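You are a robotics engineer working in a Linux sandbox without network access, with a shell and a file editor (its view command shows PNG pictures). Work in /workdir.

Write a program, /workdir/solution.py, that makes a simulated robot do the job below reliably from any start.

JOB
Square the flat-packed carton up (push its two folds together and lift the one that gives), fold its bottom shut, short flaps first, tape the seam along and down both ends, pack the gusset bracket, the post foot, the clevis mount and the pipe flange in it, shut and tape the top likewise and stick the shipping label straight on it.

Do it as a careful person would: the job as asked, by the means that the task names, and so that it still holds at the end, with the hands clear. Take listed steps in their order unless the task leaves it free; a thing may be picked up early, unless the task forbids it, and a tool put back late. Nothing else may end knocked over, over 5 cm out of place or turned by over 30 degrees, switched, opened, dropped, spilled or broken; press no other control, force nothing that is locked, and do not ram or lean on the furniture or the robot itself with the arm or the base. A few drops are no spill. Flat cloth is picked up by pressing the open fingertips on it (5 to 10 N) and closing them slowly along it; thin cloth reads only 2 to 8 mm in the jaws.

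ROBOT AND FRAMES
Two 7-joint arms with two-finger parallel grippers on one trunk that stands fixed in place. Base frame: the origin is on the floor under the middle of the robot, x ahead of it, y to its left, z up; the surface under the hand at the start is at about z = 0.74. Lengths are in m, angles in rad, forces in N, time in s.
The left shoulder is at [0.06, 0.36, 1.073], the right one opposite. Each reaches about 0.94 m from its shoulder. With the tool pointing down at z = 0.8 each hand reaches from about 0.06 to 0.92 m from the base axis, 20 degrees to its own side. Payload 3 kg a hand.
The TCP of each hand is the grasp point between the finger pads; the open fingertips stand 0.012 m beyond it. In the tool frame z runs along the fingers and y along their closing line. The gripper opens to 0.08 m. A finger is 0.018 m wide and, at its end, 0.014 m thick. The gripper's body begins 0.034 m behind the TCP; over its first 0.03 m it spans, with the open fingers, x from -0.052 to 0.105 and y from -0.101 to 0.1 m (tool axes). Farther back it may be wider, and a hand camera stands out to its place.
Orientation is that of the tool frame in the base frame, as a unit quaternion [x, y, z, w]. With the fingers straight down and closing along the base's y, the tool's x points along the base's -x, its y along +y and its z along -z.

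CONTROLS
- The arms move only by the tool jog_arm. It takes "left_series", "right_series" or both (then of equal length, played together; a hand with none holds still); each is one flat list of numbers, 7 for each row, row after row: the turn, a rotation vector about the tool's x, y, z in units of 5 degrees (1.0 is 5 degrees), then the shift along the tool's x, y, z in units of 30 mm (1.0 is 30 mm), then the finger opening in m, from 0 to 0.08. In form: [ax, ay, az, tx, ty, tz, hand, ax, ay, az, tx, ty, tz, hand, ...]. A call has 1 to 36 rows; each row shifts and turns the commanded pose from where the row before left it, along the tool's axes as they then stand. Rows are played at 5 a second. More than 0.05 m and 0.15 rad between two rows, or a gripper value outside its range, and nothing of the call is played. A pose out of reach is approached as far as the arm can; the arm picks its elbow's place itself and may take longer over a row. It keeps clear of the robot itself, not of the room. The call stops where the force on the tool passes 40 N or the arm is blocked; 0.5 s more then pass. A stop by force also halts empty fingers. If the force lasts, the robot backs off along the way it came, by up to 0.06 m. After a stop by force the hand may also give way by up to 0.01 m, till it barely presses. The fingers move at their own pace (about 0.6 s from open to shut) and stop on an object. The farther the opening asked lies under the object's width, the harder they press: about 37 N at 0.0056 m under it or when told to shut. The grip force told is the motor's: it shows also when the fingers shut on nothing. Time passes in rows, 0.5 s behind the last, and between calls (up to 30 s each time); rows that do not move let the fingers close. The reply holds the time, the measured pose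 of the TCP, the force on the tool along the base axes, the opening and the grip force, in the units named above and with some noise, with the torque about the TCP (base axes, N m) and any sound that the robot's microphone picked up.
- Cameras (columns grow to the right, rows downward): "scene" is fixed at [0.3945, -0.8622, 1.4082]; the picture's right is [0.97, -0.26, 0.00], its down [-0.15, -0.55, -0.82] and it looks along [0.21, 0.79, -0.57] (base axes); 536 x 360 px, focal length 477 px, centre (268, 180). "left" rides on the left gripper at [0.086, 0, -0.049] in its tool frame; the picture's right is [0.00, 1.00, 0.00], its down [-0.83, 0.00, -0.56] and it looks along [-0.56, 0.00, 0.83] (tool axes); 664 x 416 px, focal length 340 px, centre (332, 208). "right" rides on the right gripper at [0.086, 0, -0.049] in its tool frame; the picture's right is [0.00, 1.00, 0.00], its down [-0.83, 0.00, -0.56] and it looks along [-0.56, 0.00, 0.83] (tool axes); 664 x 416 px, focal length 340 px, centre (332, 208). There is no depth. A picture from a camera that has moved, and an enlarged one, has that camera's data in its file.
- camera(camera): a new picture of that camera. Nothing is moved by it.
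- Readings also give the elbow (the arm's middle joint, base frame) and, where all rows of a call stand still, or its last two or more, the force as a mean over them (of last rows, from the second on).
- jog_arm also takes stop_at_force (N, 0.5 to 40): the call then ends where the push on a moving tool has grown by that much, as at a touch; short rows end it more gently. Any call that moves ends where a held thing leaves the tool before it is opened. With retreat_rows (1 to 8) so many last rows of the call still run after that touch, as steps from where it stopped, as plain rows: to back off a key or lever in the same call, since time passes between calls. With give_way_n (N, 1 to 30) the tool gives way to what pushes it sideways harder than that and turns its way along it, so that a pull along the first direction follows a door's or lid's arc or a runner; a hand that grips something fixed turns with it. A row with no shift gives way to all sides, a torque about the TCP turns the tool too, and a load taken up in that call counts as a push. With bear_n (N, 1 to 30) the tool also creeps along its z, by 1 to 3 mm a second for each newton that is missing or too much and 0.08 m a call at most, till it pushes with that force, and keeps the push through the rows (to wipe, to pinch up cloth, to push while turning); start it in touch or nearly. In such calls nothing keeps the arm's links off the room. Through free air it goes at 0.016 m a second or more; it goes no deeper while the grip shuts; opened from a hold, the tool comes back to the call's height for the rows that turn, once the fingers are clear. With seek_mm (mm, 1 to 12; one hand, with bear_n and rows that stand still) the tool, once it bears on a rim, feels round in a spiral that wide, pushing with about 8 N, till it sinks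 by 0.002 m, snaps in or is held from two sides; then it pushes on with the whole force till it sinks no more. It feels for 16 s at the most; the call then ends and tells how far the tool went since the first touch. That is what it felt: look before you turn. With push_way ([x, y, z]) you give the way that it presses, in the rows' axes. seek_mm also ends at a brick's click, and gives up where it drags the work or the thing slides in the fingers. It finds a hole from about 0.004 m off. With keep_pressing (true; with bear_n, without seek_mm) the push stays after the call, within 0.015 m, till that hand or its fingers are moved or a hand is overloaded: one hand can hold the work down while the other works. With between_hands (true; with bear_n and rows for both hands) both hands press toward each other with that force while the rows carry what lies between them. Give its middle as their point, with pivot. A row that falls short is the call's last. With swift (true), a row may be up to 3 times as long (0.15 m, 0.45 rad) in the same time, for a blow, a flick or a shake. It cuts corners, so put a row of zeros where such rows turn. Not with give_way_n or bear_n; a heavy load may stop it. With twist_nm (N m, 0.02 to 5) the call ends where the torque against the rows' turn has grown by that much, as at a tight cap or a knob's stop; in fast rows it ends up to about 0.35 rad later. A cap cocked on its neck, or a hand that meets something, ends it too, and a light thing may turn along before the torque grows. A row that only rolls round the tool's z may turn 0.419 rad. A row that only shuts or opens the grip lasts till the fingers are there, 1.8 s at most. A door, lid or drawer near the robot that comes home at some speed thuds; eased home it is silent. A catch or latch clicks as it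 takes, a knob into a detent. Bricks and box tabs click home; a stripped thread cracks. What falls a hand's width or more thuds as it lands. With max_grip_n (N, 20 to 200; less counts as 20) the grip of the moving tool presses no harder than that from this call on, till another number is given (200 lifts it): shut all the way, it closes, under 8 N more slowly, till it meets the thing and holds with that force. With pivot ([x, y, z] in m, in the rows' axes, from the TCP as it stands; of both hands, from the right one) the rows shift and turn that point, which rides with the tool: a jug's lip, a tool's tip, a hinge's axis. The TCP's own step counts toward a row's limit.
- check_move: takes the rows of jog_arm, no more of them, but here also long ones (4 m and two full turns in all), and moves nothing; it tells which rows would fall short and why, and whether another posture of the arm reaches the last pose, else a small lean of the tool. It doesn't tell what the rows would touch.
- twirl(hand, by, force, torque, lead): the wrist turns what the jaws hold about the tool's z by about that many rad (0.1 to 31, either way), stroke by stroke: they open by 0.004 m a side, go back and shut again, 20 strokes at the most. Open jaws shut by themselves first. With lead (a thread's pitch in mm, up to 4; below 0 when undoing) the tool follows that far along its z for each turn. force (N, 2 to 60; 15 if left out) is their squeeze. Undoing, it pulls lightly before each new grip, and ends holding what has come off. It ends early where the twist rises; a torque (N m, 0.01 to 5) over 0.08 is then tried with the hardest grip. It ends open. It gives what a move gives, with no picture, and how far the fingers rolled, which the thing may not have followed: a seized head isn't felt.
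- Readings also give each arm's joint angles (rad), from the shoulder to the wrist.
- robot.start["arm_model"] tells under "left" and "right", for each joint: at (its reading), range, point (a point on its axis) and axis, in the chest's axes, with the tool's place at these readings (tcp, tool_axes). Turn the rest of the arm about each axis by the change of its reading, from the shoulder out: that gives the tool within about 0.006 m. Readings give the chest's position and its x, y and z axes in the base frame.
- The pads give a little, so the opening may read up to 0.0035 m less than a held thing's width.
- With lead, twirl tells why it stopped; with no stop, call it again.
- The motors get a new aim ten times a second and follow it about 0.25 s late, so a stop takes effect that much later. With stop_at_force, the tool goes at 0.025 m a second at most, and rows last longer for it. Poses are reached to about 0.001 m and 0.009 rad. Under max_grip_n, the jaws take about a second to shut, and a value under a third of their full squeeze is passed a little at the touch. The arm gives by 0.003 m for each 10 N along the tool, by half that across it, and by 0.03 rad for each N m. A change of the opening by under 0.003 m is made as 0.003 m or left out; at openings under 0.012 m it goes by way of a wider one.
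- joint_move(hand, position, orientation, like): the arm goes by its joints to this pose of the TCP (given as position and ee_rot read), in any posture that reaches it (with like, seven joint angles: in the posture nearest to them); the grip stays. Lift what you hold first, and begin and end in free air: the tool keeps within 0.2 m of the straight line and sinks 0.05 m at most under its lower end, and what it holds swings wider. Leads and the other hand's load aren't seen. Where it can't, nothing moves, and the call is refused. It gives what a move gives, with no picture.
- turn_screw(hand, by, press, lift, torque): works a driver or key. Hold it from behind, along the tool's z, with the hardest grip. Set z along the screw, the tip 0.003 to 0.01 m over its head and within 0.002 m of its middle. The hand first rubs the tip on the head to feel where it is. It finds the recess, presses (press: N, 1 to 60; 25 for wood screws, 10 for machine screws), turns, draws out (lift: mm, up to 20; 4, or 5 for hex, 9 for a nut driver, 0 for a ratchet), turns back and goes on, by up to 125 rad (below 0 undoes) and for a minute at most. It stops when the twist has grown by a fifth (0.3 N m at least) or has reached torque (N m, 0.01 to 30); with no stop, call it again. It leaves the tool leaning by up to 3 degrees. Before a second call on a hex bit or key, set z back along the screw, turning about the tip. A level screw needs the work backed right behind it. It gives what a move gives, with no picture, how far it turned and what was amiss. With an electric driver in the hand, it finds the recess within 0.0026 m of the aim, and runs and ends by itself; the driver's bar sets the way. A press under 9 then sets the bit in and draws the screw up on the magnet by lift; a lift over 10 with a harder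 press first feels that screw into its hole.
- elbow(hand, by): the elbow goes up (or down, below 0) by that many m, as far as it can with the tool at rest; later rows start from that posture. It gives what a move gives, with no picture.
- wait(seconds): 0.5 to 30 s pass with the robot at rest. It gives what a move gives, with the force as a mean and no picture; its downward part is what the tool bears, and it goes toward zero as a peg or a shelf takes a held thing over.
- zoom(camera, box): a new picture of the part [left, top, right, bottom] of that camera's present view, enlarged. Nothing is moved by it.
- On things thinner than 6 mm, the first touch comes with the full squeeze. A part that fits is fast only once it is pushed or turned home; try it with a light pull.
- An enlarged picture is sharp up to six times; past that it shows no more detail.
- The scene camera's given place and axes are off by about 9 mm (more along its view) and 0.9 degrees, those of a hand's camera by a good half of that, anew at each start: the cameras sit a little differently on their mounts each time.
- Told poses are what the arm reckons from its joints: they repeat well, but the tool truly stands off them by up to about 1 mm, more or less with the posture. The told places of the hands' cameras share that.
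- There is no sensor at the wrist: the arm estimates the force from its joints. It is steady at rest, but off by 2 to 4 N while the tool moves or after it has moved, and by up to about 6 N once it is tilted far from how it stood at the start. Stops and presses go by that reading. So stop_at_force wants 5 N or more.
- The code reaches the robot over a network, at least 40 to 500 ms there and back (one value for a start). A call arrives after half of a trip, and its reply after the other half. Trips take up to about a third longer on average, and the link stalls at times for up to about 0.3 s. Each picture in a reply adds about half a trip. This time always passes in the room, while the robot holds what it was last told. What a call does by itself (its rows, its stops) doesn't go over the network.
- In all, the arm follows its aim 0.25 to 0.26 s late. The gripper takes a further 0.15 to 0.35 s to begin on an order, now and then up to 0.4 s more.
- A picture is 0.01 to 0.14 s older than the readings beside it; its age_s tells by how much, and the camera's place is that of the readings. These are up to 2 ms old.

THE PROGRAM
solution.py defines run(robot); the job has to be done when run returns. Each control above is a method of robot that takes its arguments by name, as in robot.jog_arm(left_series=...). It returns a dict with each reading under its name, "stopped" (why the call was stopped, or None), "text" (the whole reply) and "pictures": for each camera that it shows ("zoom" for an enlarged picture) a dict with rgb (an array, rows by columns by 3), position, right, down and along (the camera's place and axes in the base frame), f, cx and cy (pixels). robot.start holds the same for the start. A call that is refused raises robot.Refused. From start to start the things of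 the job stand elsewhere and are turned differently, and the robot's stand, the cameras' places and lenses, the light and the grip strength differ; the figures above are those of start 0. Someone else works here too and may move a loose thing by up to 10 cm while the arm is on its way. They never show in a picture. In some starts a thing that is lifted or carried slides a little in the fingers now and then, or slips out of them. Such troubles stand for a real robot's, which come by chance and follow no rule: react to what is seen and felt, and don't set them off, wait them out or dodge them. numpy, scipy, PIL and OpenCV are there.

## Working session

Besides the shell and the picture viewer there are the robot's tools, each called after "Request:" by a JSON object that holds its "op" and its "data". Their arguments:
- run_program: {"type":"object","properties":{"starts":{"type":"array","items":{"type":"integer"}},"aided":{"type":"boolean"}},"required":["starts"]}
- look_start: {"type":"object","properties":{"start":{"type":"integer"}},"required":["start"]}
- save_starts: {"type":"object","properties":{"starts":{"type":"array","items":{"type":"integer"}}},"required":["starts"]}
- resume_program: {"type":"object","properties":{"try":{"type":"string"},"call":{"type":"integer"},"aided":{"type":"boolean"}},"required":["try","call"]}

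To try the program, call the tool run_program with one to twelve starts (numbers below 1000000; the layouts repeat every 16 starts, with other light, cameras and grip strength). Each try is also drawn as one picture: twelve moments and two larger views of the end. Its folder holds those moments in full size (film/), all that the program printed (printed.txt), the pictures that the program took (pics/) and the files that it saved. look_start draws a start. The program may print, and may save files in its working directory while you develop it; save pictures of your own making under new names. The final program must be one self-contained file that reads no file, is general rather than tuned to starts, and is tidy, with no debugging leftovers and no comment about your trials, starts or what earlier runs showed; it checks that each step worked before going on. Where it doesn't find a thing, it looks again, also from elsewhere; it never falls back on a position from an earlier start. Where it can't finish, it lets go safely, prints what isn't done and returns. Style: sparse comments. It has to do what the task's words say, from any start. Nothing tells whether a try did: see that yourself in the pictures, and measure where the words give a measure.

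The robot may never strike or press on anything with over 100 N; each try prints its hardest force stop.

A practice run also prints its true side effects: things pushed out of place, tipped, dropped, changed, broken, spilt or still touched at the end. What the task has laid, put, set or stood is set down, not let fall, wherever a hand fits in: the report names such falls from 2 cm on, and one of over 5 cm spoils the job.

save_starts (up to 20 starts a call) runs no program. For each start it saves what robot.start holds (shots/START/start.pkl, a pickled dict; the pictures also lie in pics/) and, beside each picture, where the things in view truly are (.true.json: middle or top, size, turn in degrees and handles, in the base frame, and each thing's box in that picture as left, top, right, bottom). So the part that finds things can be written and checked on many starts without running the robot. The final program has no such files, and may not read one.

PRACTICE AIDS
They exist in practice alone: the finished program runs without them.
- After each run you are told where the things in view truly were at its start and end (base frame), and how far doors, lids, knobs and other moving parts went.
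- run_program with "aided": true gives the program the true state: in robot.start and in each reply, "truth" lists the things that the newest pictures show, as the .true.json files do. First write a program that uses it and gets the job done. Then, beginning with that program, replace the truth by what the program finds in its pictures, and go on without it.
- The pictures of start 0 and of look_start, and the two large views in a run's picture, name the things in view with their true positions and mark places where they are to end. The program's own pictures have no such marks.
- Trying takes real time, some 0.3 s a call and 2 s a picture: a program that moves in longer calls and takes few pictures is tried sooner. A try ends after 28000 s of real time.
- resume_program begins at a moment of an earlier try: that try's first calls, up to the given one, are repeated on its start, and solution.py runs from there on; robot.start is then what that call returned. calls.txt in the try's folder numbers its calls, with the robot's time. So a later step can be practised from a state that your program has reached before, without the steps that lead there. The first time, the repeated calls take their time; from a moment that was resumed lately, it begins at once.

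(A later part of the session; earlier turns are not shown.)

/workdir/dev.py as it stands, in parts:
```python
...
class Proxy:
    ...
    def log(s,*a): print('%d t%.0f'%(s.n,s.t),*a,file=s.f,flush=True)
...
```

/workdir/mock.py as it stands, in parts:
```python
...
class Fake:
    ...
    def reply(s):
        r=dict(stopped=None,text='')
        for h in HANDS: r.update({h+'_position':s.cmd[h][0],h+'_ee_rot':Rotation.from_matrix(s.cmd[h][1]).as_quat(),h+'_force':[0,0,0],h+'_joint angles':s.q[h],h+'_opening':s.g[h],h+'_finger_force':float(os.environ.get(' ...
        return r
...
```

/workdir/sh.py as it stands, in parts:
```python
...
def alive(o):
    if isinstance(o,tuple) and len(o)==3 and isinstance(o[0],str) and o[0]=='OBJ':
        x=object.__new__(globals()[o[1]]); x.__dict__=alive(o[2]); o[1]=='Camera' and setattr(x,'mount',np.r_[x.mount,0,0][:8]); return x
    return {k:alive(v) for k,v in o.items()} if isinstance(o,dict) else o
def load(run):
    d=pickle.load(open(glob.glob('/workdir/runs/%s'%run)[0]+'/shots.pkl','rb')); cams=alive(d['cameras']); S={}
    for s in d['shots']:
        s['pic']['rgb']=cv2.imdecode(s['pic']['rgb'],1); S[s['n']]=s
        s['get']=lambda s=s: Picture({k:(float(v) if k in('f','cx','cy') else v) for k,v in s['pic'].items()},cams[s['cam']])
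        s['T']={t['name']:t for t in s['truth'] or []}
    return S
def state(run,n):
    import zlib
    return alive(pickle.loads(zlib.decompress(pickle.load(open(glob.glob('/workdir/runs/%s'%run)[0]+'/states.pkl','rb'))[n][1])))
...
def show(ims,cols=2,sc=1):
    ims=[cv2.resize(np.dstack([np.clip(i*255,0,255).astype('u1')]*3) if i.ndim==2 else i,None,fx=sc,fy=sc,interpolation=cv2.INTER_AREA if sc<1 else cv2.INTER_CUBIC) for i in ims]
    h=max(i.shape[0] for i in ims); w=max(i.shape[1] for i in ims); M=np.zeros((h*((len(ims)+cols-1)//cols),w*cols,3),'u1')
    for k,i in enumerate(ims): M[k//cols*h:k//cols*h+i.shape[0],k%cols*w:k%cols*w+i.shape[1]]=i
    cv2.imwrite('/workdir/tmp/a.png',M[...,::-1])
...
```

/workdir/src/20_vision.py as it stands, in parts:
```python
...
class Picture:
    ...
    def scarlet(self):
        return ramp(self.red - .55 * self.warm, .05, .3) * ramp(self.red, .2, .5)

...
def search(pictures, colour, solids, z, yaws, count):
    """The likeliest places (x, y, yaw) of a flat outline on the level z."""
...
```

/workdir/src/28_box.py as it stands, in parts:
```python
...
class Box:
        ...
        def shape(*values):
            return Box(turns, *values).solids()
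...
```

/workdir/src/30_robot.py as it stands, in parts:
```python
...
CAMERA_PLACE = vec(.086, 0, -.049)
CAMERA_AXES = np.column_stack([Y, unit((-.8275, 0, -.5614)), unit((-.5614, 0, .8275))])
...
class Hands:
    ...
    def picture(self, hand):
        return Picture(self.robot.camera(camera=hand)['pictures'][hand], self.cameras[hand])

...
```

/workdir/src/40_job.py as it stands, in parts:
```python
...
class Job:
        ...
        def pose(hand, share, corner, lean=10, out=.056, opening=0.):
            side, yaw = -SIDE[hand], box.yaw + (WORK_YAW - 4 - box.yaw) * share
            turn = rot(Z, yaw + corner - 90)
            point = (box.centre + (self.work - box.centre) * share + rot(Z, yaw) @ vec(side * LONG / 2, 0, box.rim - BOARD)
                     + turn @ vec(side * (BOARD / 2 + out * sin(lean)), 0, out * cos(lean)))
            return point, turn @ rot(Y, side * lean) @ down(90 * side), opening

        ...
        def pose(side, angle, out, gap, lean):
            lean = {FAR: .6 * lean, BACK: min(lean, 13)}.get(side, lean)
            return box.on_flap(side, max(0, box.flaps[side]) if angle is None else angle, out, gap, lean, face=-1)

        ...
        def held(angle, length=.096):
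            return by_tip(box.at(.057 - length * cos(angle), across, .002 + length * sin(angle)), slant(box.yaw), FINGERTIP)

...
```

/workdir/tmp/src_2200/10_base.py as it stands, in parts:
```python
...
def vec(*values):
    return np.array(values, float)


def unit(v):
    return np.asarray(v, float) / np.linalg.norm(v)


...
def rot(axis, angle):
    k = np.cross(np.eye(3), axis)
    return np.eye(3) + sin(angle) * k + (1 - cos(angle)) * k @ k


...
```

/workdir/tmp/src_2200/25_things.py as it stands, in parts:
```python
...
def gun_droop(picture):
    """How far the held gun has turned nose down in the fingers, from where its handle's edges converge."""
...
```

View /workdir/runs/092_start178/film.png

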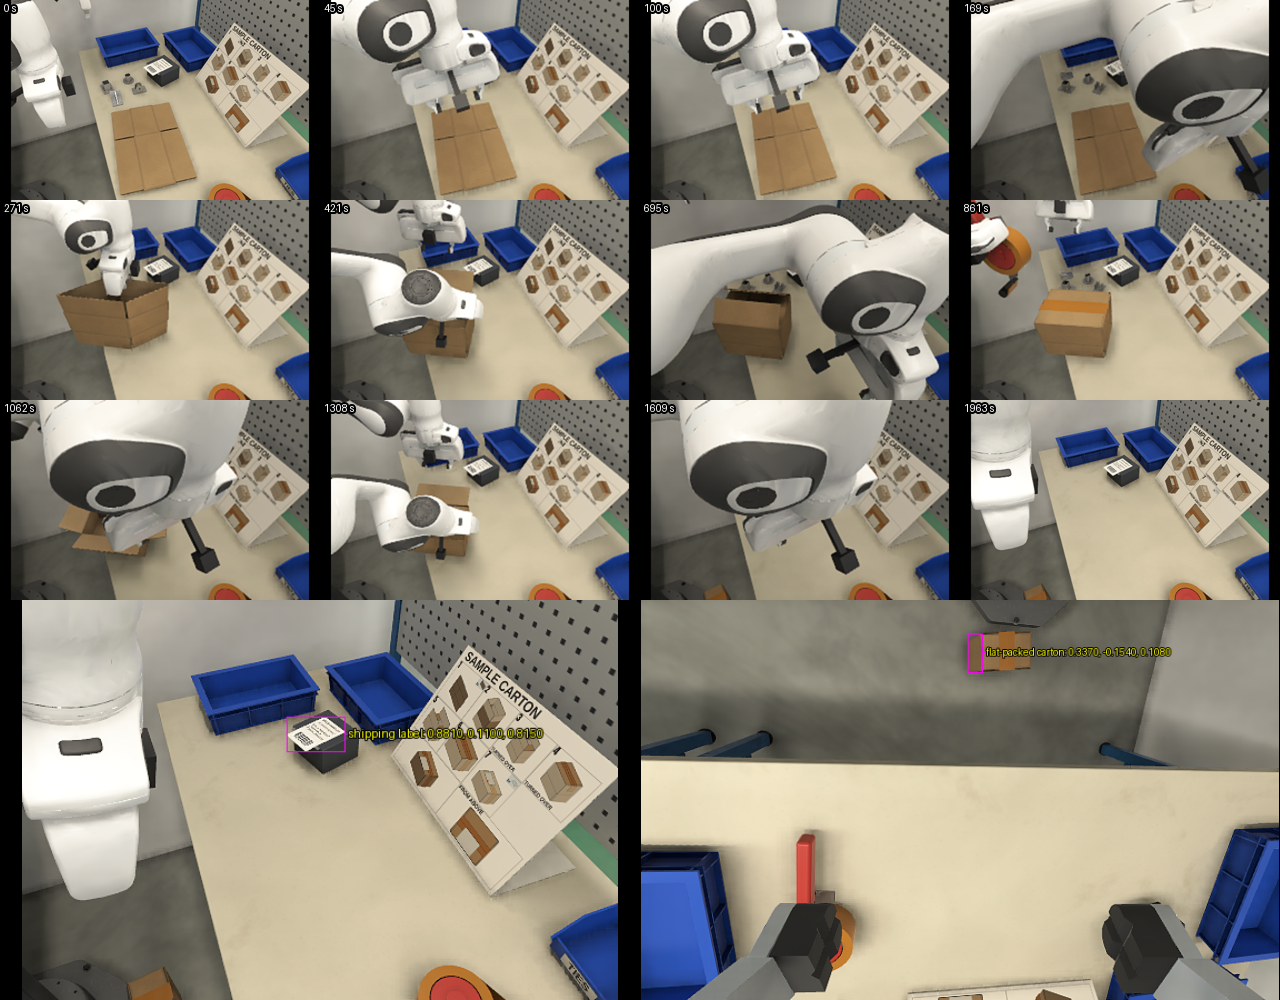

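```bash
cd /workdir && awk '$1>=621 && $1<=650' runs/092_start178/log.txt | cut -c1-200; sed -n '631,645p' runs/092_start178/calls.txt; echo; awk '$1>=377 && $1<=396' runs/092_start178/log.txt | cut -c1-200; echo; for r in 176 180 179 181; do echo == $r; grep -nE -B3 -A3 "passed its limit|not taped|not gripped" runs/092_start$r/log.txt | cut -c1-150 | head -24; done
```

```text
621 t1328 follow_box 2 [ 0.6221 -0.1494] [-29  94  90  90  90  90] [0.86] | 
621 t1328 take_gun
627 t1342 raise_gun
631 t1353  droop -1.2 None grip 42.5
631 t1353 run_tape
634 t1359   > heard: rip
634 t1359   T climb [126   0 -44] shift [0 0 0] F [12  2 -1] [-2  3 11] open 22.1
635 t1363   > heard: snap, rip, rip
635 t1363   T climb [124   1  19] shift [6 0 0] F [ 5  2 -3] [-2  3 11] open 21.8
636 t1366   > heard: rip
637 t1368   T press_on_top [111   1  19] shift [6 0 0] F [11  1  6] [-1  3 10] open 22.1
639 t1377   > heard: snap, thud, thud
643 t1391   T press_on_wall [-109   -1   -4] shift [6 0 0] F [ 3  0 -2] [ 1  0 -1] open 21.8
644 t1393   T press_on_wall [-104    0   -4] shift [10  0  0] F [ 3  2 -2] [1 0 0] open 21.8
645 t1394   T press_on_wall [-100    0   -4] shift [15  0  0] F [ 2  1 -2] [1 0 0] open 21.8
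646 t1395   T press_on_wall [-95   0  -4] shift [19  0  0] F [ 2  0 -3] [ 1 -1  0] open 21.8
650 t1407 put_gun_back
631 1366.3 s jog_arm
632 1368.1 s jog_arm
633 1371.9 s jog_arm
634 1377.0 s jog_arm
635 1379.2 s jog_arm
636 1385.0 s jog_arm
637 1389.7 s jog_arm
638 1391.3 s jog_arm
639 1392.7 s jog_arm
640 1394.0 s jog_arm
641 1395.4 s jog_arm
642 1398.3 s jog_arm
643 1400.9 s jog_arm
644 1403.0 s jog_arm
645 1406.8 s jog_arm

377 t802  droop -7.4 None grip 41.8
377 t802 run_tape
380 t810   > heard: rip
380 t810   T climb [123  -1 -43] shift [0 0 0] F [ 8  3 -2] [-4  1 12] open 21.8
381 t814   > heard: rip, rip
381 t814   T climb [116  -1  20] shift [0 0 0] F [ 4  2 -2] [-1  0 10] open 21.8
383 t818   T press_on_top [99  0 15] shift [0 0 0] F [ 4  2 -1] [-1  0 11] open 21.8
384 t820   T press_on_top [98  0 14] shift [ 0  0 -2] F [4 2 3] [-1  0 11] open 21.8
385 t821   T press_on_top [98  0 14] shift [ 0  0 -4] F [4 1 8] [ 0  0 11] open 21.8
386 t825   > heard: rip, rip
389 t838   > heard: rip, rip, rip, rip
391 t844   > heard: rip
391 t844   T press_on_wall [-117    1   -5] shift [0 0 0] F [ 2  1 -4] [2 0 9] open 21.8
392 t845   T press_on_wall [-115    1   -7] shift [2 0 0] F [-1  1 -1] [4 0 9] open 21.8
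393 t848   > heard: rip, rip
394 t851   > heard: snap
396 t856 put_gun_back

== 176
58-258 t531 put_gun_back
59-275 t560 look_at_box 0 [ 0.619  -0.1853] [-30  88  90  91  90  87] [0.73] | 
60-278 t566 quarter_turn
61:287 t594   > stopped in row 3 (right hand): passed its limit at 40 N 
62:287 t594 !! quarter_turn stopped in row 3 (right hand): the force on the tool passed its limit at 40 N (the readings are from after the stop); the 
63-295 t609 look_at_box 1 [ 0.5737 -0.1749] [-4 94  3  0 -5  1] [0.27] | 
64-295 t609 quarter_turn
65-314 t652 look_at_box 2 [ 0.5676 -0.1798] [-27  93   2   0   1   2] [0.86] | 
== 180
73-317 t624 park gusset bracket
74-317 t624 take_part gusset bracket [-180.     15.      0.      0.02]
75-321 t639   F close_on 1075 [ 2  0 33] [-1 -2  0]
76:323 t641   > stopped in row 2 (left hand): passed its limit at 51 N 
77:323 t641 !! take_part stopped in row 2 (left hand): the force on the tool passed its limit at 51 N (the readings are from after the stop); the comm
78-323 t641  took gusset bracket opening 0.0678 [0.86] None
79:323 t641 !! park stopped in row 2 (left hand): the force on the tool passed its limit at 51 N (the readings are from after the stop); the commanded
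80:323 t641 !! pack_part stopped in row 2 (left hand): the force on the tool passed its limit at 51 N (the readings are from after the stop); the comm
81-328 t649  inside 0.125
82-335 t663 look_for_parts 0.45200000000000023 {'clev': ([0.497, 0.239], False), 'post': ([0.495, 0.116], False), 'pipe': ([0.618, 0.126], False), 'gu
83-335 t663 pack_part gusset bracket
== 179
== 181
4-22 t35 park clevis mount
5-22 t35 take_part clevis mount [-180.       0.       0.006    0.009]
6-28 t49   > stopped in row 4 (left hand): changed
7:30 t53 !! take_part the clevis mount is not gripped
8-30 t53  took clevis mount opening 0.037 [0.79] None
9:30 t53 !! park the clevis mount is not gripped
10-38 t72 look_for_parts 0.4040000000000002 {'clev': ([0.679, 0.213], False), 'pipe': ([0.576, 0.102], False), 'guss': ([0.488, 0.011], False), 'post'
11-38 t72 park clevis mount
12-38 t72 take_part clevis mount [-360.       0.       0.006    0.009]
```

```bash
cd /workdir && cat sh.py; grep -n "def gun_droop" -A42 src/25_things.py; grep -n "^GUN\|^HANDLE" src/*.py; python3 - <<'E'
exec(open('sh.py').read())
S=load('092_start178')
print([(s['n'],s['where'][:1]) for s in S if s['where'] and s['where'][0] in('raise_gun','run_tape','put_gun_back','take_gun')])
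E
```

```text
"""load shots of a dev run"""
import sys,glob,pickle,os
sys.path.insert(0,'/workdir')
for f in sorted(glob.glob('/workdir/src/*.py')): exec(open(f).read())
np.set_printoptions(suppress=True,linewidth=200)
def alive(o):
    if isinstance(o,tuple) and len(o)==3 and isinstance(o[0],str) and o[0]=='OBJ':
        x=object.__new__(globals()[o[1]]); x.__dict__=alive(o[2]); o[1]=='Camera' and setattr(x,'mount',np.r_[x.mount,0,0][:8]); return x
    return {k:alive(v) for k,v in o.items()} if isinstance(o,dict) else o
def load(run):
    d=pickle.load(open(glob.glob('/workdir/runs/%s'%run)[0]+'/shots.pkl','rb')); cams=alive(d['cameras']); S={}
    for s in d['shots']:
        s['pic']['rgb']=cv2.imdecode(s['pic']['rgb'],1); S[s['n']]=s
        s['get']=lambda s=s: Picture({k:(float(v) if k in('f','cx','cy') else v) for k,v in s['pic'].items()},cams[s['cam']])
        s['T']={t['name']:t for t in s['truth'] or []}
    return S
def state(run,n):
    import zlib
    return alive(pickle.loads(zlib.decompress(pickle.load(open(glob.glob('/workdir/runs/%s'%run)[0]+'/states.pkl','rb'))[n][1])))
def draw(p,solids,col=(255,0,255),im=None):
    im=p.rgb.copy() if im is None else im; a,b,s,n=outline(p,solids,3); V=np.vstack(solids)
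    for u,v in p.project(V[a]+(V[b]-V[a])*s): cv2.circle(im,(int(round(u)),int(round(v))),0,col,-1)
    return im
def show(ims,cols=2,sc=1):
    ims=[cv2.resize(np.dstack([np.clip(i*255,0,255).astype('u1')]*3) if i.ndim==2 else i,None,fx=sc,fy=sc,interpolation=cv2.INTER_AREA if sc<1 else cv2.INTER_CUBIC) for i in ims]
    h=max(i.shape[0] for i in ims); w=max(i.shape[1] for i in ims); M=np.zeros((h*((len(ims)+cols-1)//cols),w*cols,3),'u1')
    for k,i in enumerate(ims): M[k//cols*h:k//cols*h+i.shape[0],k%cols*w:k%cols*w+i.shape[1]]=i
    cv2.imwrite('/workdir/tmp/a.png',M[...,::-1])
def true_box(s,turns):
    T=s['T']; C='flat-packed carton'
    if C not in T or C+' back wall' not in T: return None
    c=np.mean([T[C]['centre'],T[C+' back wall']['centre']],0); d=np.subtract(T[C+' back wall']['centre'],T[C]['centre'])
    return c,d
154:def gun_droop(picture):
155-    """How far the held gun has turned nose down in the fingers, from where its handle's edges converge."""
156-    rows = np.arange(150, 330, 3)
157-    patches = cv2.connectedComponents((picture.scarlet() > .2).astype('u1'))[1][rows]
158-    handle = patches == np.bincount(patches[:, 270:400].ravel(), minlength=2)[1:].argmax() + 1
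159-    widths = handle.shape[1] - handle.argmax(axis=1) - handle[:, ::-1].argmax(axis=1)
160-    slope, offset = np.polyfit(rows, widths, 1)
161-    if slope > -.05 or np.std(widths - slope * rows - offset) > 6:
162-        return None
163-    ray = (0, (-offset / slope - picture.centre[1]) / picture.focal, 1)
164-    ray = CAMERA_AXES @ Rotation.from_rotvec(picture.camera.mount[3:6]).apply(ray)
165-    return heading((-ray[0], ray[2]))
166-
167-
168-def gun_has_slid(picture):
169-    """Whether the held gun's handle no longer runs out of the picture."""
170-    return picture.scarlet()[5:60, 310:355].mean() < .2
171-
172-
173-def find_label(pictures):
174-    places = search(pictures, Picture.paper, LABEL, TABLE + .075, range(-90, 90, 5), 4)
175-    return best_of([refit(LABEL, place, pictures, Picture.paper) for place in places], .55)
176-
177-
178-def find_parts(pictures, kinds, on_table):
179-    """As which of its kinds each named part stands, and where; every metal patch on the table is tried as each."""
180-    tried = []
181-    for x, y, _ in search(pictures, Picture.metal, [cylinder(0, 0, .031, [0])], TABLE + .006, [0], 12):
182-        for name, kind in kinds if on_table(x, y) else ():
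183-            upright = kind is PARTS[name]
184-            yaws, reaches = (kind.period or 1, (12, 7, 4)) if upright else (360, (18, 12, 7, 4))
185-            rough = [refit(kind.solids, (x, y, yaw), pictures, Picture.metal, reaches, kind.period > 0)
186-                     for yaw in range(0, yaws, 30)]
187-            place, share = refit(kind.solids, best_of(rough, 0), pictures, Picture.metal, (4, 3, 3), kind.period > 0)
188-            if share > .42:
189-                tried.append((share + .08 * upright, name, kind, place))
190-    found = {}
191-    for _, name, kind, place in sorted(tried, key=lambda trial: -trial[0]):
192-        if name not in found and all(apart(place, other) > .035 for _, other in found.values()):
193-            found[name] = kind, place
194-    return found
195-
196-
src/25_things.py:92:GUN_HANDLE = np.vstack([block((-.149, -.025), (-.0277, -.0063), (.016, .042)),
src/25_things.py:95:GUN_HUB = cylinder(.0366, .0103, .0367, (.052, .053))
src/25_things.py:96:GUN_RED = [GUN_HANDLE, GUN_HUB]
src/25_things.py:97:GUN_STUB = [np.minimum(GUN_HANDLE, (-.04, 1, 1)) * (1, -1, 1)]
src/25_things.py:98:GUN_GRIP, GUN_ROLL, GUN_ROLLER = vec(-.034, -.017, .033), vec(.0366, .0103, .058), vec(.141, -.05, .029)
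src/25_things.py:99:GUN_NOSE, GUN_TILT, HANDLE = (GUN_ROLLER - GUN_GRIP) * (-1, 1, -1), 11, .022Traceback (most recent call last):
  File "<stdin>", line 3, in <module>
TypeError: 'int' object is not subscriptable
```

```bash
cd /workdir && python3 - <<'E'
exec(open('sh.py').read())
S=load('092_start178')
print([(n,s['where'][:1]) for n,s in S.items() if s['where'] and s['where'][0] in('raise_gun','run_tape','put_gun_back','take_gun')])
L=[n for n,s in S.items() if s['where'] and s['where'][0] in('raise_gun','run_tape','put_gun_back') and n>370]
print(L)
show([S[n]['pic']['rgb'] for n in L],cols=2,sc=.75)
E
```

```text
[(214, ['take_gun']), (221, ['raise_gun']), (370, ['take_gun']), (377, ['raise_gun']), (379, ['run_tape']), (400, ['put_gun_back']), (402, ['put_gun_back']), (624, ['take_gun']), (631, ['raise_gun']), (633, ['run_tape']), (654, ['put_gun_back']), (656, ['put_gun_back'])]
[377, 379, 400, 402, 631, 633, 654, 656]
```

View /workdir/tmp/a.png

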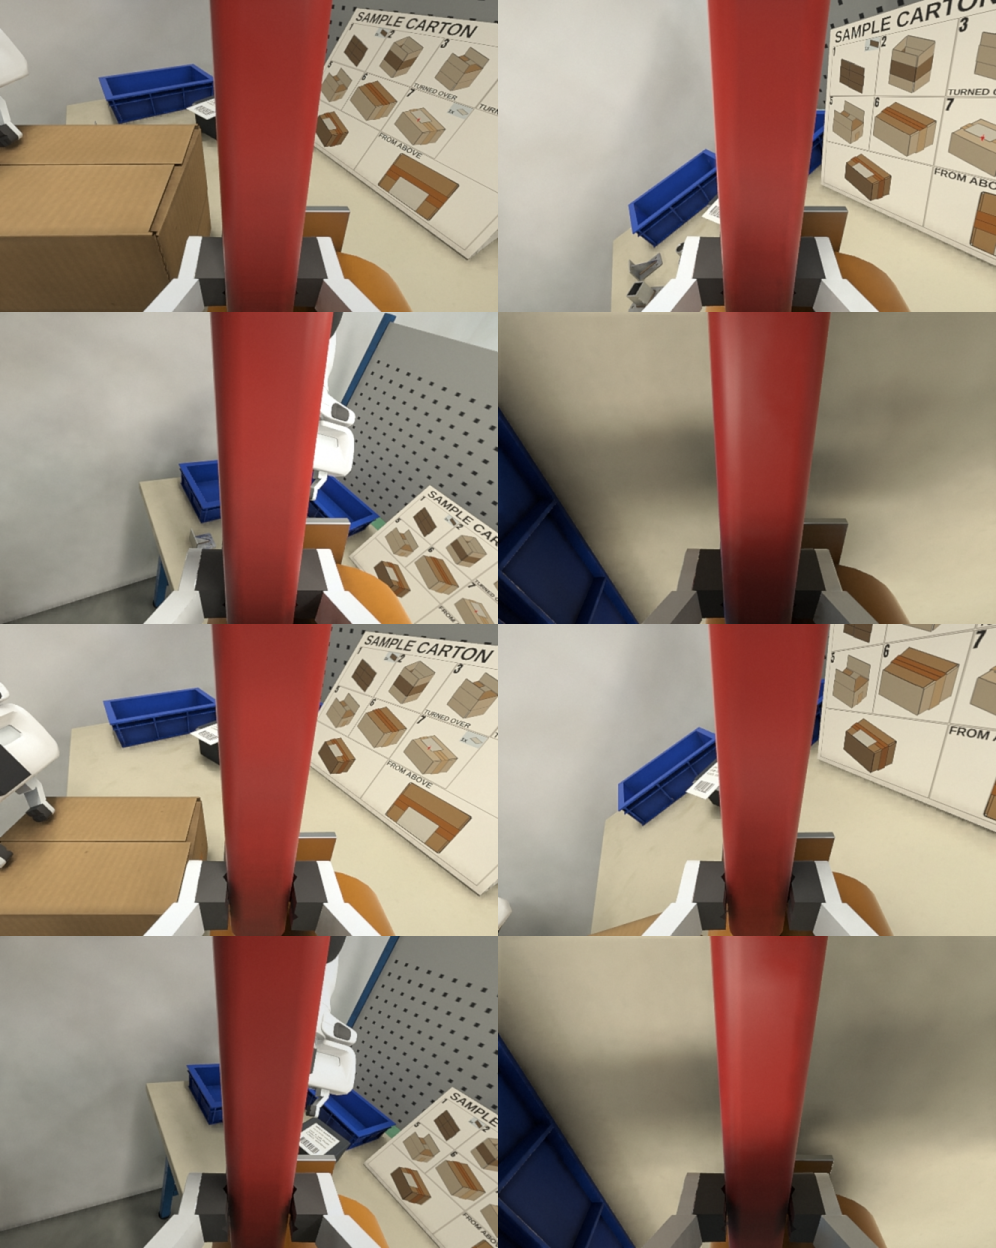

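```bash
cd /workdir && python3 - <<'E'
exec(open('sh.py').read())
S=load('092_start178')
show([S[n]['pic']['rgb'][230:,220:560] for n in (377,379,631,633,654,656)],cols=2,sc=1.8)
E
sed -n 88,152p src/25_things.py
```

```text
                         180, (0, 0, .035), .028, 0, (.042, .035), 15),
    'pipe flange': Kind([cylinder(0, 0, .027, (0, .004)), cylinder(0, 0, .0133, (0, .036))],
                        0, (0, 0, .036), .027, 0, (-.042, -.018), 0),
}
GUN_HANDLE = np.vstack([block((-.149, -.025), (-.0277, -.0063), (.016, .042)),
                        block((-.149, -.025), (-.0237, -.0103), (.012, .046)),
                        block((-.1515, -.0225), (-.0237, -.0103), (.016, .042))])
GUN_HUB = cylinder(.0366, .0103, .0367, (.052, .053))
GUN_RED = [GUN_HANDLE, GUN_HUB]
GUN_STUB = [np.minimum(GUN_HANDLE, (-.04, 1, 1)) * (1, -1, 1)]
GUN_GRIP, GUN_ROLL, GUN_ROLLER = vec(-.034, -.017, .033), vec(.0366, .0103, .058), vec(.141, -.05, .029)
GUN_NOSE, GUN_TILT, HANDLE = (GUN_ROLLER - GUN_GRIP) * (-1, 1, -1), 11, .022
LABEL = [block((-.057, .057), (-.038, .038), (.0748, .075))]
FEEDER = [block((-.033, .085), (-.06, .06), (0, .075))] + LABEL


def refit(solids, place, pictures, colour, reaches=(10, 6, 4, 3, 3), turns=True):
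    return fit(lambda *pose: placed(solids, *pose), place, (.02, .02, 20 * turns), pictures, colour, reaches)


def best_of(results, least):
    """The best fit's values, or None where none is good enough."""
    values, found = max(results, key=lambda result: result[1], default=(None, 0))
    return values if found >= least else None


def find_flat_carton(pictures, least=.7):
    sheet = [block((0, LONG + SHORT), (-.125, .125), [0])]
    places = search(pictures, Picture.card, sheet, TABLE + .008, range(-177, 0, 3), 1)
    return best_of([fit(lying_carton, place, (.02, .02, 5), pictures, Picture.card) for place in places], least)


def find_gun(pictures):
    places = search(pictures, Picture.scarlet, GUN_RED, TABLE + .048, range(-180, 180, 4), 2)
    place = best_of([refit(GUN_RED, place, pictures, Picture.scarlet) for place in places], .6)
    return place if place is not None and refit([GUN_HUB], place, pictures, Picture.scarlet, (3, 3), False)[1] > .5 else None


def find_overturned_gun(pictures):
    """On its wrong side the gun's steel plate leaves a stub of the handle and a crescent of the hub in view."""
    middle = GUN_STUB[0].mean(axis=0)
    crescent = np.array([(.0366 + .025 * cos(angle), -.0103 - .025 * sin(angle), .053) for angle in range(55, 126, 10)])
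    results = []
    for x, y, yaw in search(pictures, Picture.scarlet, [GUN_STUB[0] - middle], TABLE + .04, range(-90, 90, 4), 2):
        for turned in (yaw, wrap(yaw + 180)):
            guess = vec(x, y, turned) - at_height(rot(Z, turned) @ middle, 0)
            place, found = refit(GUN_STUB, guess, pictures, Picture.scarlet)
            hub = placed([crescent], *place)[0]
            if max(np.median(picture.sample(picture.scarlet(), picture.project(hub))) for picture in pictures) > .3:
                results.append((place, found))
    return best_of(results, .5)


def find_standing_gun(pictures):
    """On edge the gun rests on its handle's end and its roll or its roller. Gives the roll's place and the plate's side."""
    results = []
    for side, pitch in ((-1, 22), (1, 7)):
        handle, roll = (points @ (rot(Y, -pitch) @ rot(X, 90 * side)).T for points in (GUN_HANDLE, GUN_HUB - .024 * Z))
        foot = at_height(handle.mean(axis=0), handle[:, 2].min())
        for x, y, yaw in search(pictures, Picture.scarlet, [handle - foot], TABLE + .03, range(-90, 90, 4), 1):
            for turned in (yaw, yaw + 180):
                place, found = refit([handle - foot], (x, y, turned), pictures, Picture.scarlet, (16, 10, 6, 4, 3))
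                results.append((vec(*placed([roll - foot], *place)[0].mean(axis=0)[:2], place[2] + 90 * side), found))
    return best_of(results, .5) if len(pictures) > 3 else None
```

View /workdir/tmp/a.png

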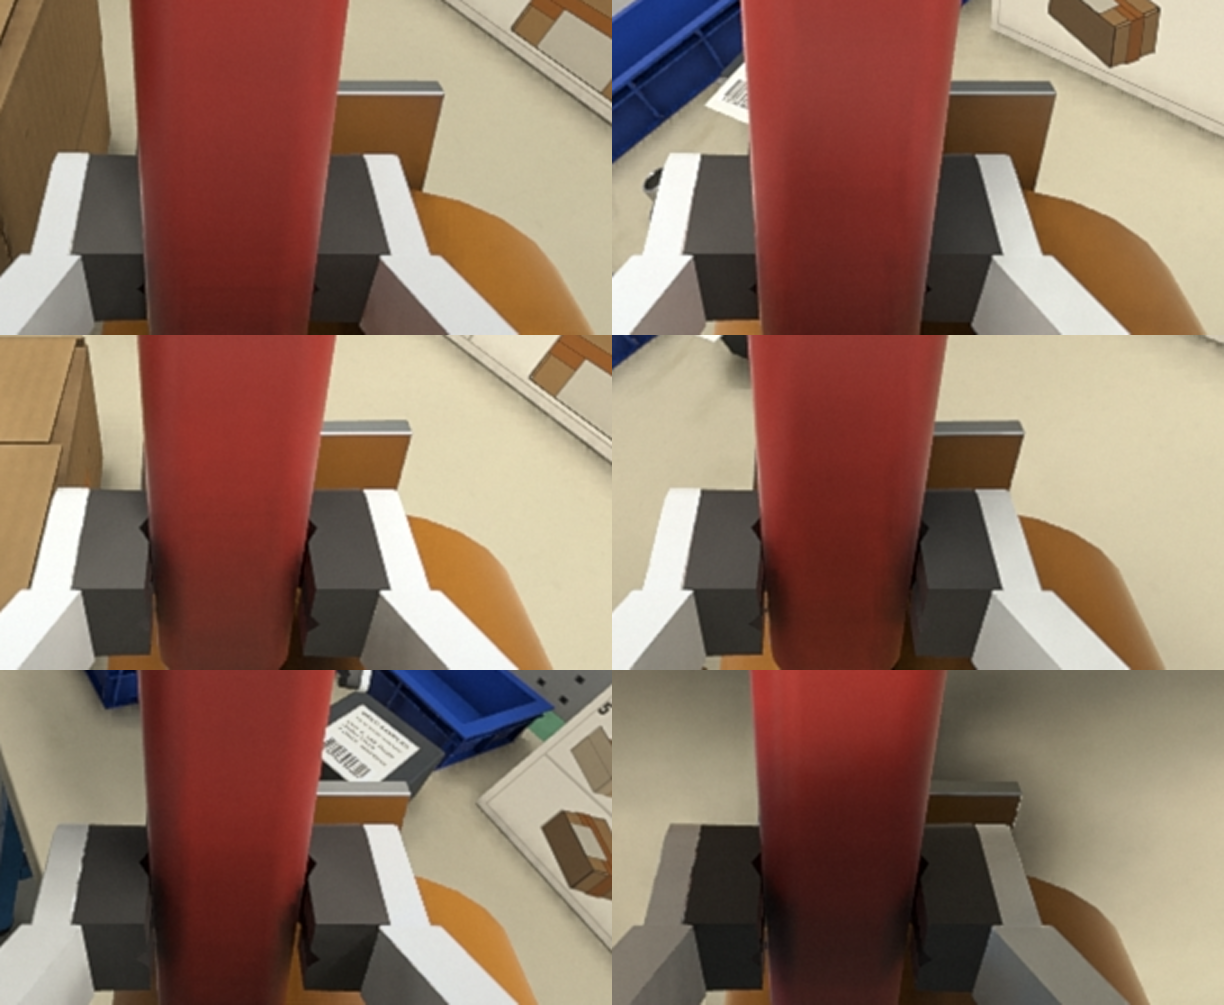

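```bash
cd /workdir && sed -n 1,100p src/20_vision.py | grep -n "def \|return\|self\.\(red\|warm\|light\)" | cut -c1-170; cat > tmp/gather_gun.py <<'E'
exec(open('/workdir/sh.py').read())
out=[]
for d in sorted(glob.glob('/workdir/runs/0[6-9]*')):
    if not os.path.exists(d+'/shots.pkl') or int(d.split('/')[-1][:3])<63: continue
    try: D=pickle.load(open(d+'/shots.pkl','rb'))
    except Exception as e: continue
    for s in D['shots']:
        if s['where'] and s['where'][0] in('raise_gun','run_tape') and s['cam']=='right':
            out.append(dict(run=d.split('/')[-1],n=s['n'],where=s['where'][0],pic=s['pic'],truth=s['truth'],aim=s['aim'],cams=D['cameras']))
pickle.dump(out,open('/workdir/tmp/held.pkl','wb')); print(len(out),sum(o['where']=='raise_gun' for o in out),sum(bool(o['truth']) for o in out))
E
python3 tmp/gather_gun.py
```

```text
9:    def __init__(self):
15:    def __init__(self, shot, camera):
22:        self.light, warm, red = log[..., 1], log[..., 0] - log[..., 2], log[..., 0] - log[..., 1]
25:        warm, self.red = warm - camera.tint[0], red - camera.tint[1]
28:        warm += clipped[..., 0] * np.maximum(.45 * warm - 1.45 * self.red, 0)
29:        self.warm = warm + clipped[..., 1] * ramp(smooth[..., 2] / table_blue, 1.3, 1.2) * np.maximum(-warm, 0)
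31:    def table_tint(self, warm, red, clipped):
34:        warm, red, clipped, light = (self.sample(image, pixels[self.shows(pixels)]) for image in (warm, red, clipped, self.light))
39:        return float(np.median(warm[table])), float(np.median(red[table]))
41:    def pose(self):
43:        return position + axes @ mount[:3] + at_height(mount[6:], 0), axes @ Rotation.from_rotvec(mount[3:6]).as_matrix()
45:    def project(self, points):
48:        return self.centre + self.focal * local[..., :2] / np.maximum(local[..., 2:], .01)
50:    def shows(self, pixels, margin=3):
51:        height, width = self.light.shape
55:        return (u > margin) & (u < width - margin) & (v > margin) & (v < height - margin) & ~fingers
57:    def sample(self, image, pixels):
61:        return values.reshape(pixels.shape[:-1])
63:    def card(self):
64:        return ramp(self.warm, 0, .4) * ramp(self.red, .55, .4)
66:    def plain(self):
67:        return ramp(self.warm, .35, .05)
69:    def metal(self):
70:        return np.maximum(ramp(self.warm, 0, -.12) * ramp(self.warm, -.7, -.5), self.glare())
72:    def glare(self):
73:        return ramp(self.rgb.min(axis=2).astype('f4'), 240, 252)
75:    def scarlet(self):
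76:        return ramp(self.red - .55 * self.warm, .05, .3) * ramp(self.red, .2, .5)
78:    def blue(self):
79:        return ramp(self.warm, -.6, -.9)
81:    def bare(self):
82:        return ramp(abs(self.warm), .13, .04)
84:    def paper(self):
85:        usual = np.median(self.light[abs(self.warm) <= max(.04, abs(self.warm).min())])
86:        white = np.maximum(ramp(self.warm, 0, -.07) * ramp(np.exp(self.light - usual), .5, 1.3), self.glare())
87:        return cv2.morphologyEx(white.astype('f4'), cv2.MORPH_CLOSE, np.ones((5, 5)))
90:def ramp(values, zero, one):
91:    return np.clip((values - zero) / (one - zero), 0, 1)
94:def outline(picture, solids, spacing=4):
98:    hulls = [a + cv2.convexHull(pixels[a:b].astype('f4'), returnPoints=False)[:, 0] for a, b in zip(starts, starts[1:])]
203 126 104
```

```bash
cd /workdir && cat > tmp/held1.py <<'E'
exec(open('/workdir/sh.py').read())
H=pickle.load(open('tmp/held.pkl','rb'))
def pic(o):
    p=dict(o['pic']); p['rgb']=cv2.imdecode(p['rgb'],1)
    return Picture({k:(float(v) if k in('f','cx','cy') else v) for k,v in p.items()},alive(o['cams'])['right'])
def handle_line(picture):
    rows = np.arange(150, 330, 3)
    patches = cv2.connectedComponents((picture.scarlet() > .2).astype('u1'))[1][rows]
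    handle = patches == np.bincount(patches[:, 270:400].ravel(), minlength=2)[1:].argmax() + 1
    widths = handle.shape[1] - handle.argmax(axis=1) - handle[:, ::-1].argmax(axis=1)
    return np.polyfit(rows, widths, 1)
if __name__=='__main__':
  R=[]
  for k,o in enumerate(H):
    p=pic(o); d=gun_droop(p)
    if d is None: print(o['run'],o['n'],'none'); continue
    sl,of=handle_line(p)
    # distance of the handle's edges from the tcp
    pts=[]
    for r in (150,330):
        z=.0214*p.focal/(sl*r+of); pts.append(CAMERA_PLACE+CAMERA_AXES@(Rotation.from_rotvec(p.camera.mount[3:6]).apply((0,(r-p.centre[1])/p.focal,1))*z))
    u=unit(pts[1]-pts[0]); off=-(np.cross(pts[0],u))[1]
    t=[t for t in o['truth'] or [] if t['name']=='red tape gun']; a=o['aim']['right']
    rel=(rot(Y,-d)@(a[1].T@(vec(*t[0]['centre'])-a[0]))*1000).round() if t else None
    R.append((k,o['run'],o['n'],o['where'],round(d,1),round(off*1000,1),rel))
  pickle.dump(R,open('tmp/held_R.pkl','wb'))
  offs=np.array([r[5] for r in R]); print(np.percentile(offs,[0,2,10,50,90,98,100]))
  for r in sorted(R,key=lambda r:r[5])[:8]+sorted(R,key=lambda r:r[5])[-12:]: print(r)
  T=np.array([r[6] for r in R if r[6] is not None]); print(np.percentile(T,[0,5,50,95,100],axis=0))
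  print(np.percentile([r[4] for r in R],[0,5,25,50,75,95,100]))
E
python3 tmp/held1.py
```

```text
[-18.5   -17.9   -13.06   -5.4     1.4     3.896   5.1  ]
(74, '079_start47', 480, 'raise_gun', np.float64(-11.6), np.float64(-18.5), array([-32.,  17.,   5.]))
(75, '079_start47', 482, 'run_tape', np.float64(-11.9), np.float64(-18.5), array([-33.,  17.,   5.]))
(45, '076_start47', 269, 'raise_gun', np.float64(-10.7), np.float64(-18.1), array([-34.,  18.,   4.]))
(47, '076_start47', 649, 'raise_gun', np.float64(-10.9), np.float64(-18.1), array([-33.,  18.,   5.]))
(44, '076_start47', 204, 'raise_gun', np.float64(-11.0), np.float64(-17.9), array([-33.,  18.,   4.]))
(73, '079_start47', 242, 'run_tape', np.float64(-11.7), np.float64(-17.9), array([-34.,  17.,   4.]))
(46, '076_start47', 350, 'raise_gun', np.float64(-10.8), np.float64(-17.7), array([-33.,  18.,   5.]))
(72, '079_start47', 240, 'raise_gun', np.float64(-11.1), np.float64(-17.7), array([-34.,  17.,   5.]))
(179, '092_start178', 631, 'raise_gun', np.float64(-1.2), np.float64(2.5), None)
(180, '092_start178', 633, 'run_tape', np.float64(-0.9), np.float64(2.5), None)
(107, '088_start161', 178, 'run_tape', np.float64(-7.2), np.float64(2.6), None)
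(54, '079_start39', 222, 'raise_gun', np.float64(-11.0), np.float64(2.7), array([-32.,  18.,   5.]))
(28, '076_start39', 235, 'raise_gun', np.float64(-11.2), np.float64(3.2), array([-33.,  19.,   5.]))
(129, '088_start166', 191, 'run_tape', np.float64(-6.6), np.float64(3.7), None)
(57, '079_start39', 462, 'run_tape', np.float64(-10.2), np.float64(3.8), array([-33.,  19.,   3.]))
(56, '079_start39', 460, 'raise_gun', np.float64(-9.5), np.float64(3.9), array([-33.,  18.,   3.]))
(128, '088_start166', 189, 'raise_gun', np.float64(-5.7), np.float64(4.2), None)
(131, '088_start166', 428, 'run_tape', np.float64(-6.5), np.float64(4.5), None)
(15, '068_start27', 624, 'raise_gun', np.float64(-5.1), np.float64(5.1), array([-38.,  19.,  25.]))
(130, '088_start166', 426, 'raise_gun', np.float64(-5.4), np.float64(5.1), None)
[[-38.  16.   2.]
 [-36.  17.   3.]
 [-34.  18.   4.]
 [-32.  19.  16.]
 [-32.  19.  25.]]
[-12.9  -11.6  -10.3   -8.5   -7.1   -4.22   1.  ]
```

```bash
cd /workdir && python3 - <<'E'
exec(open('sh.py').read())
for n in (217,373,627):
    j=state('092_start178',n); print(n,j.gun.round(4),j.gun_rest.round(4),j.hands.aim['right'][0].round(4),j.hands.pose('right')[0].round(4),j.hands.reply['right_opening'],j.hands.reply['right_force'])
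R=pickle.load(open('tmp/held_R.pkl','rb'))
for r in R:
    if r[1]=='092_start178' or (r[6] is not None and r[6][2]>7 and r[3]=='raise_gun'): print(r)
E
```

```text
217 [ 0.8107 -0.5335 -5.2123] [ 0.8111 -0.5321 -5.562 ] [ 0.7753 -0.5474  0.773 ] [ 0.7745 -0.5476  0.7738] 0.0218 [1.8, 3.0, 0.3]
373 [ 0.8098 -0.5334 -4.9534] [ 0.8111 -0.5321 -5.562 ] [ 0.7745 -0.5474  0.773 ] [ 0.7748 -0.5466  0.7732] 0.0218 [0.3, 0.3, 0.8]
627 [ 0.8114 -0.5332 -5.6625] [ 0.8111 -0.5321 -5.562 ] [ 0.7759 -0.5467  0.773 ] [ 0.7755 -0.5462  0.7735] 0.0218 [1.1, 2.4, -0.4]
(14, '068_start27', 290, 'raise_gun', np.float64(-12.8), np.float64(-5.0), array([-38.,  18.,  18.]))
(15, '068_start27', 624, 'raise_gun', np.float64(-5.1), np.float64(5.1), array([-38.,  19.,  25.]))
(18, '074_start27', 581, 'raise_gun', np.float64(-9.2), np.float64(-4.1), array([-38.,  17.,  18.]))
(32, '076_start43', 222, 'raise_gun', np.float64(-11.0), np.float64(0.1), array([-33.,  18.,  16.]))
(33, '076_start43', 340, 'raise_gun', np.float64(-5.3), np.float64(0.9), array([-34.,  18.,  15.]))
(34, '076_start43', 421, 'raise_gun', np.float64(-11.0), np.float64(0.3), array([-32.,  18.,  16.]))
(35, '076_start43', 490, 'raise_gun', np.float64(-11.5), np.float64(0.0), array([-32.,  18.,  16.]))
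(36, '076_start43', 575, 'raise_gun', np.float64(-11.5), np.float64(0.4), array([-32.,  18.,  17.]))
(37, '076_start43', 834, 'raise_gun', np.float64(-10.5), np.float64(0.2), array([-33.,  18.,  14.]))
(62, '079_start43', 222, 'raise_gun', np.float64(-11.1), np.float64(0.3), array([-33.,  17.,  16.]))
(64, '079_start43', 289, 'raise_gun', np.float64(-11.2), np.float64(0.1), array([-32.,  17.,  16.]))
(94, '081_start43', 648, 'raise_gun', np.float64(-10.1), np.float64(0.9), array([-33.,  18.,  15.]))
(176, '092_start178', 221, 'raise_gun', np.float64(-6.7), np.float64(-7.4), None)
(177, '092_start178', 377, 'raise_gun', np.float64(-7.4), np.float64(-8.0), None)
(178, '092_start178', 379, 'run_tape', np.float64(-7.1), np.float64(-8.1), None)
(179, '092_start178', 631, 'raise_gun', np.float64(-1.2), np.float64(2.5), None)
(180, '092_start178', 633, 'run_tape', np.float64(-0.9), np.float64(2.5), None)
```

```bash
cd /workdir && python3 - <<'E'
exec(open('tmp/held1.py').read().split("if __name__")[0])
R=pickle.load(open('tmp/held_R.pkl','rb'))
R=[r for r in R if r[3]=='run_tape']; R.sort(key=lambda r:r[4])
sel=R[::max(1,len(R)//17)][:17]+R[-3:]
ims=[]
for r in sel:
    p=pic(H[r[0]]); im=p.rgb[236:,360:600].copy(); cv2.putText(im,'%s %.0f'%(r[1][:3]+r[1][9:],r[4]),(100,20),0,.5,(0,0,255),1); ims.append(im)
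show(ims,cols=5)
E
```

```text
(no output)
```

View /workdir/tmp/a.png

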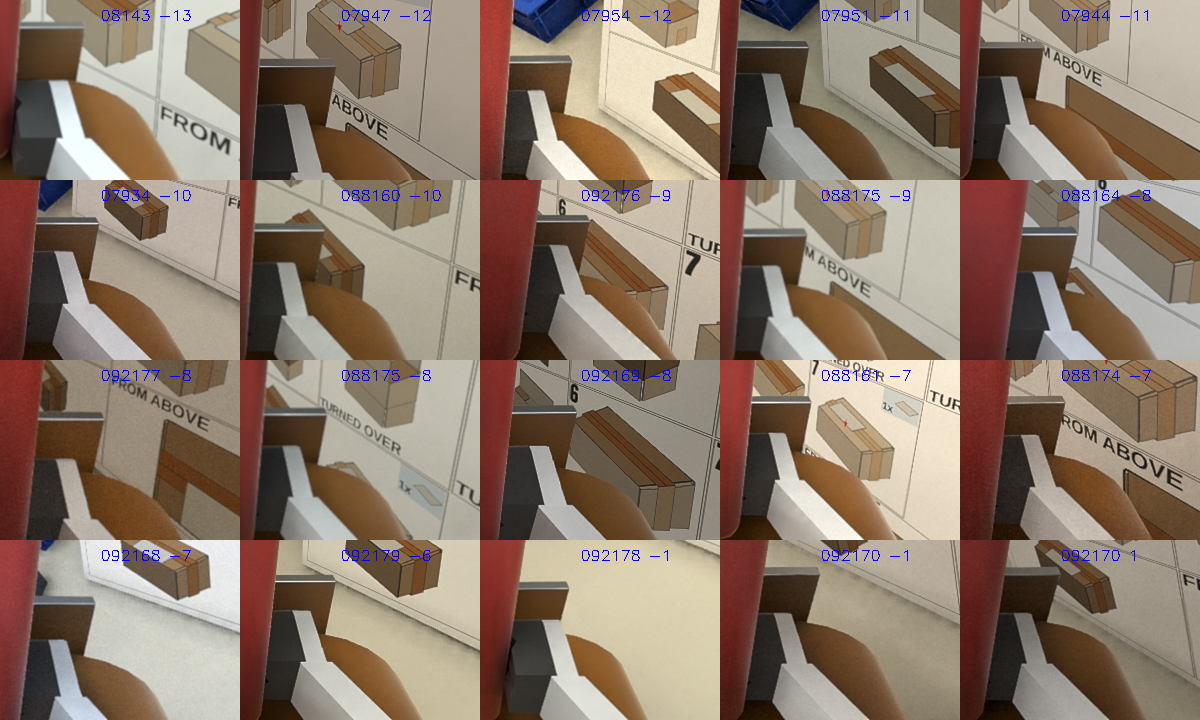

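```bash
cd /workdir && python3 - <<'E'
import re,glob,numpy as np
R=[]
for d in sorted(glob.glob('runs/088*')+glob.glob('runs/092*')+glob.glob('runs/079*')):
    g=None
    for l in open(d+'/log.txt'):
        m=re.search(r'droop .* grip ([\d.]+)',l)
        if m: g=float(m[1]); first=True
        m=re.search(r'T press_on_top \[(.*?)\] shift \[(.*?)\] F \[(.*?)\] \[(.*?)\] open ([\d.]+)',l)
        if m:
            p,s,F,L=[np.array(m[k].split(),float) for k in (1,2,3,4)]
            R.append((d[5:],g,p[0]-99-s[0],F[0],F[2],float(m[5]),s[2],s[0]))
A=np.array([r[1:] for r in R]); print(len(A)); print(np.percentile(A,[0,5,50,95,99,100],axis=0).round(1))
for r in sorted(R,key=lambda r:-r[3])[:6]: print(r)
for r in sorted(R,key=lambda r:-r[5])[:6]: print(r)
E
grep -h "F quarter_turn" runs/088*/log.txt runs/092*/log.txt | cut -c1-100 | head -30; sed -n '279,288p' runs/092_start176/calls.txt; awk '$1>=295 && $1<=345' runs/092_start180/log.txt | cut -c1-260
```

```text
167
[[19.4 -3.  -5.  -7.  21.8 -4.  -4. ]
 [20.3 -2.  -2.  -6.  21.8 -4.  -4. ]
 [31.9  0.   1.  -1.  21.9 -2.  -1. ]
 [42.4  1.   4.   6.  22.1  0.   1. ]
 [43.1  2.   5.   8.  22.1  0.   2. ]
 [43.1  6.  11.   9.  22.1  0.   6. ]]
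('092_start178', 42.5, np.float64(6.0), np.float64(11.0), np.float64(6.0), 22.1, np.float64(0.0), np.float64(6.0))
('088_start167', 30.7, np.float64(1.0), np.float64(5.0), np.float64(-4.0), 21.9, np.float64(0.0), np.float64(-3.0))
('088_start167', 30.7, np.float64(0.0), np.float64(5.0), np.float64(-2.0), 21.9, np.float64(-2.0), np.float64(-3.0))
('079_start39', 36.7, np.float64(-1.0), np.float64(4.0), np.float64(-4.0), 22.0, np.float64(0.0), np.float64(0.0))
('079_start39', 36.7, np.float64(-1.0), np.float64(4.0), np.float64(-1.0), 22.0, np.float64(-2.0), np.float64(0.0))
('079_start39', 36.7, np.float64(-1.0), np.float64(4.0), np.float64(5.0), 22.0, np.float64(-4.0), np.float64(0.0))
('092_start168', 24.1, np.float64(-1.0), np.float64(1.0), np.float64(-2.0), 22.1, np.float64(0.0), np.float64(-1.0))
('092_start168', 24.1, np.float64(-1.0), np.float64(1.0), np.float64(3.0), 22.1, np.float64(-2.0), np.float64(-1.0))
('092_start168', 23.9, np.float64(0.0), np.float64(0.0), np.float64(-2.0), 22.1, np.float64(0.0), np.float64(-2.0))
('092_start168', 23.9, np.float64(0.0), np.float64(0.0), np.float64(0.0), 22.1, np.float64(-2.0), np.float64(-2.0))
('092_start168', 23.9, np.float64(0.0), np.float64(0.0), np.float64(6.0), 22.1, np.float64(-4.0), np.float64(-2.0))
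('092_start170', 19.9, np.float64(0.0), np.float64(2.0), np.float64(2.0), 22.1, np.float64(0.0), np.float64(-2.0))
238 t472   F quarter_turn 1687 [3 8 6] [-10 -17   4]
239 t474   F quarter_turn 1689 [5 9 7] [-10 -18   4]
258 t519   F quarter_turn 1689 [6 6 7] [ -9 -16   3]
279 568.7 s jog_arm
280 573.9 s joint_move
281 577.3 s joint_move
282 578.8 s jog_arm
283 580.9 s jog_arm
284 583.0 s jog_arm
285 584.4 s jog_arm
286 592.3 s jog_arm
287 593.8 s jog_arm
288 596.5 s jog_arm
296 t587 look_at_box 2 [ 0.5776 -0.1771] [-30  93 -68 -70 -68 -68] [0.89] | 
299 t592  inside 0.107
299 t592 pack_part gusset bracket
299 t592 take_part gusset bracket [-360.     10.      0.      0.02]
305 t601 !! take_part the gusset bracket is not where it was
305 t601  took gusset bracket opening 0.068 [0.07] None
305 t601 !! pack_part the gusset bracket is not where it was
310 t609  inside 0.119
317 t624 look_for_parts 0.45200000000000023 {'clev': ([0.497, 0.239], False), 'post': ([0.495, 0.116], False), 'pipe': ([0.618, 0.125], False), 'guss': ([0.587, 0.189], False)}
317 t624 pack_part gusset bracket
317 t624 park gusset bracket
317 t624 take_part gusset bracket [-180.     15.      0.      0.02]
321 t639   F close_on 1075 [ 2  0 33] [-1 -2  0]
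323 t641   > stopped in row 2 (left hand): passed its limit at 51 N 
323 t641 !! take_part stopped in row 2 (left hand): the force on the tool passed its limit at 51 N (the readings are from after the stop); the commanded pose is now the measured one
323 t641  took gusset bracket opening 0.0678 [0.86] None
323 t641 !! park stopped in row 2 (left hand): the force on the tool passed its limit at 51 N (the readings are from after the stop); the commanded pose is now the measured one
323 t641 !! pack_part stopped in row 2 (left hand): the force on the tool passed its limit at 51 N (the readings are from after the stop); the commanded pose is now the measured one
328 t649  inside 0.125
335 t663 look_for_parts 0.45200000000000023 {'clev': ([0.497, 0.239], False), 'post': ([0.495, 0.116], False), 'pipe': ([0.618, 0.126], False), 'guss': ([0.587, 0.189], False)}
335 t663 pack_part gusset bracket
335 t663 park gusset bracket
335 t663 take_part gusset bracket [-180.       0.       0.003    0.02 ]
342 t683  took gusset bracket opening 0.0477 [0.82] None
```

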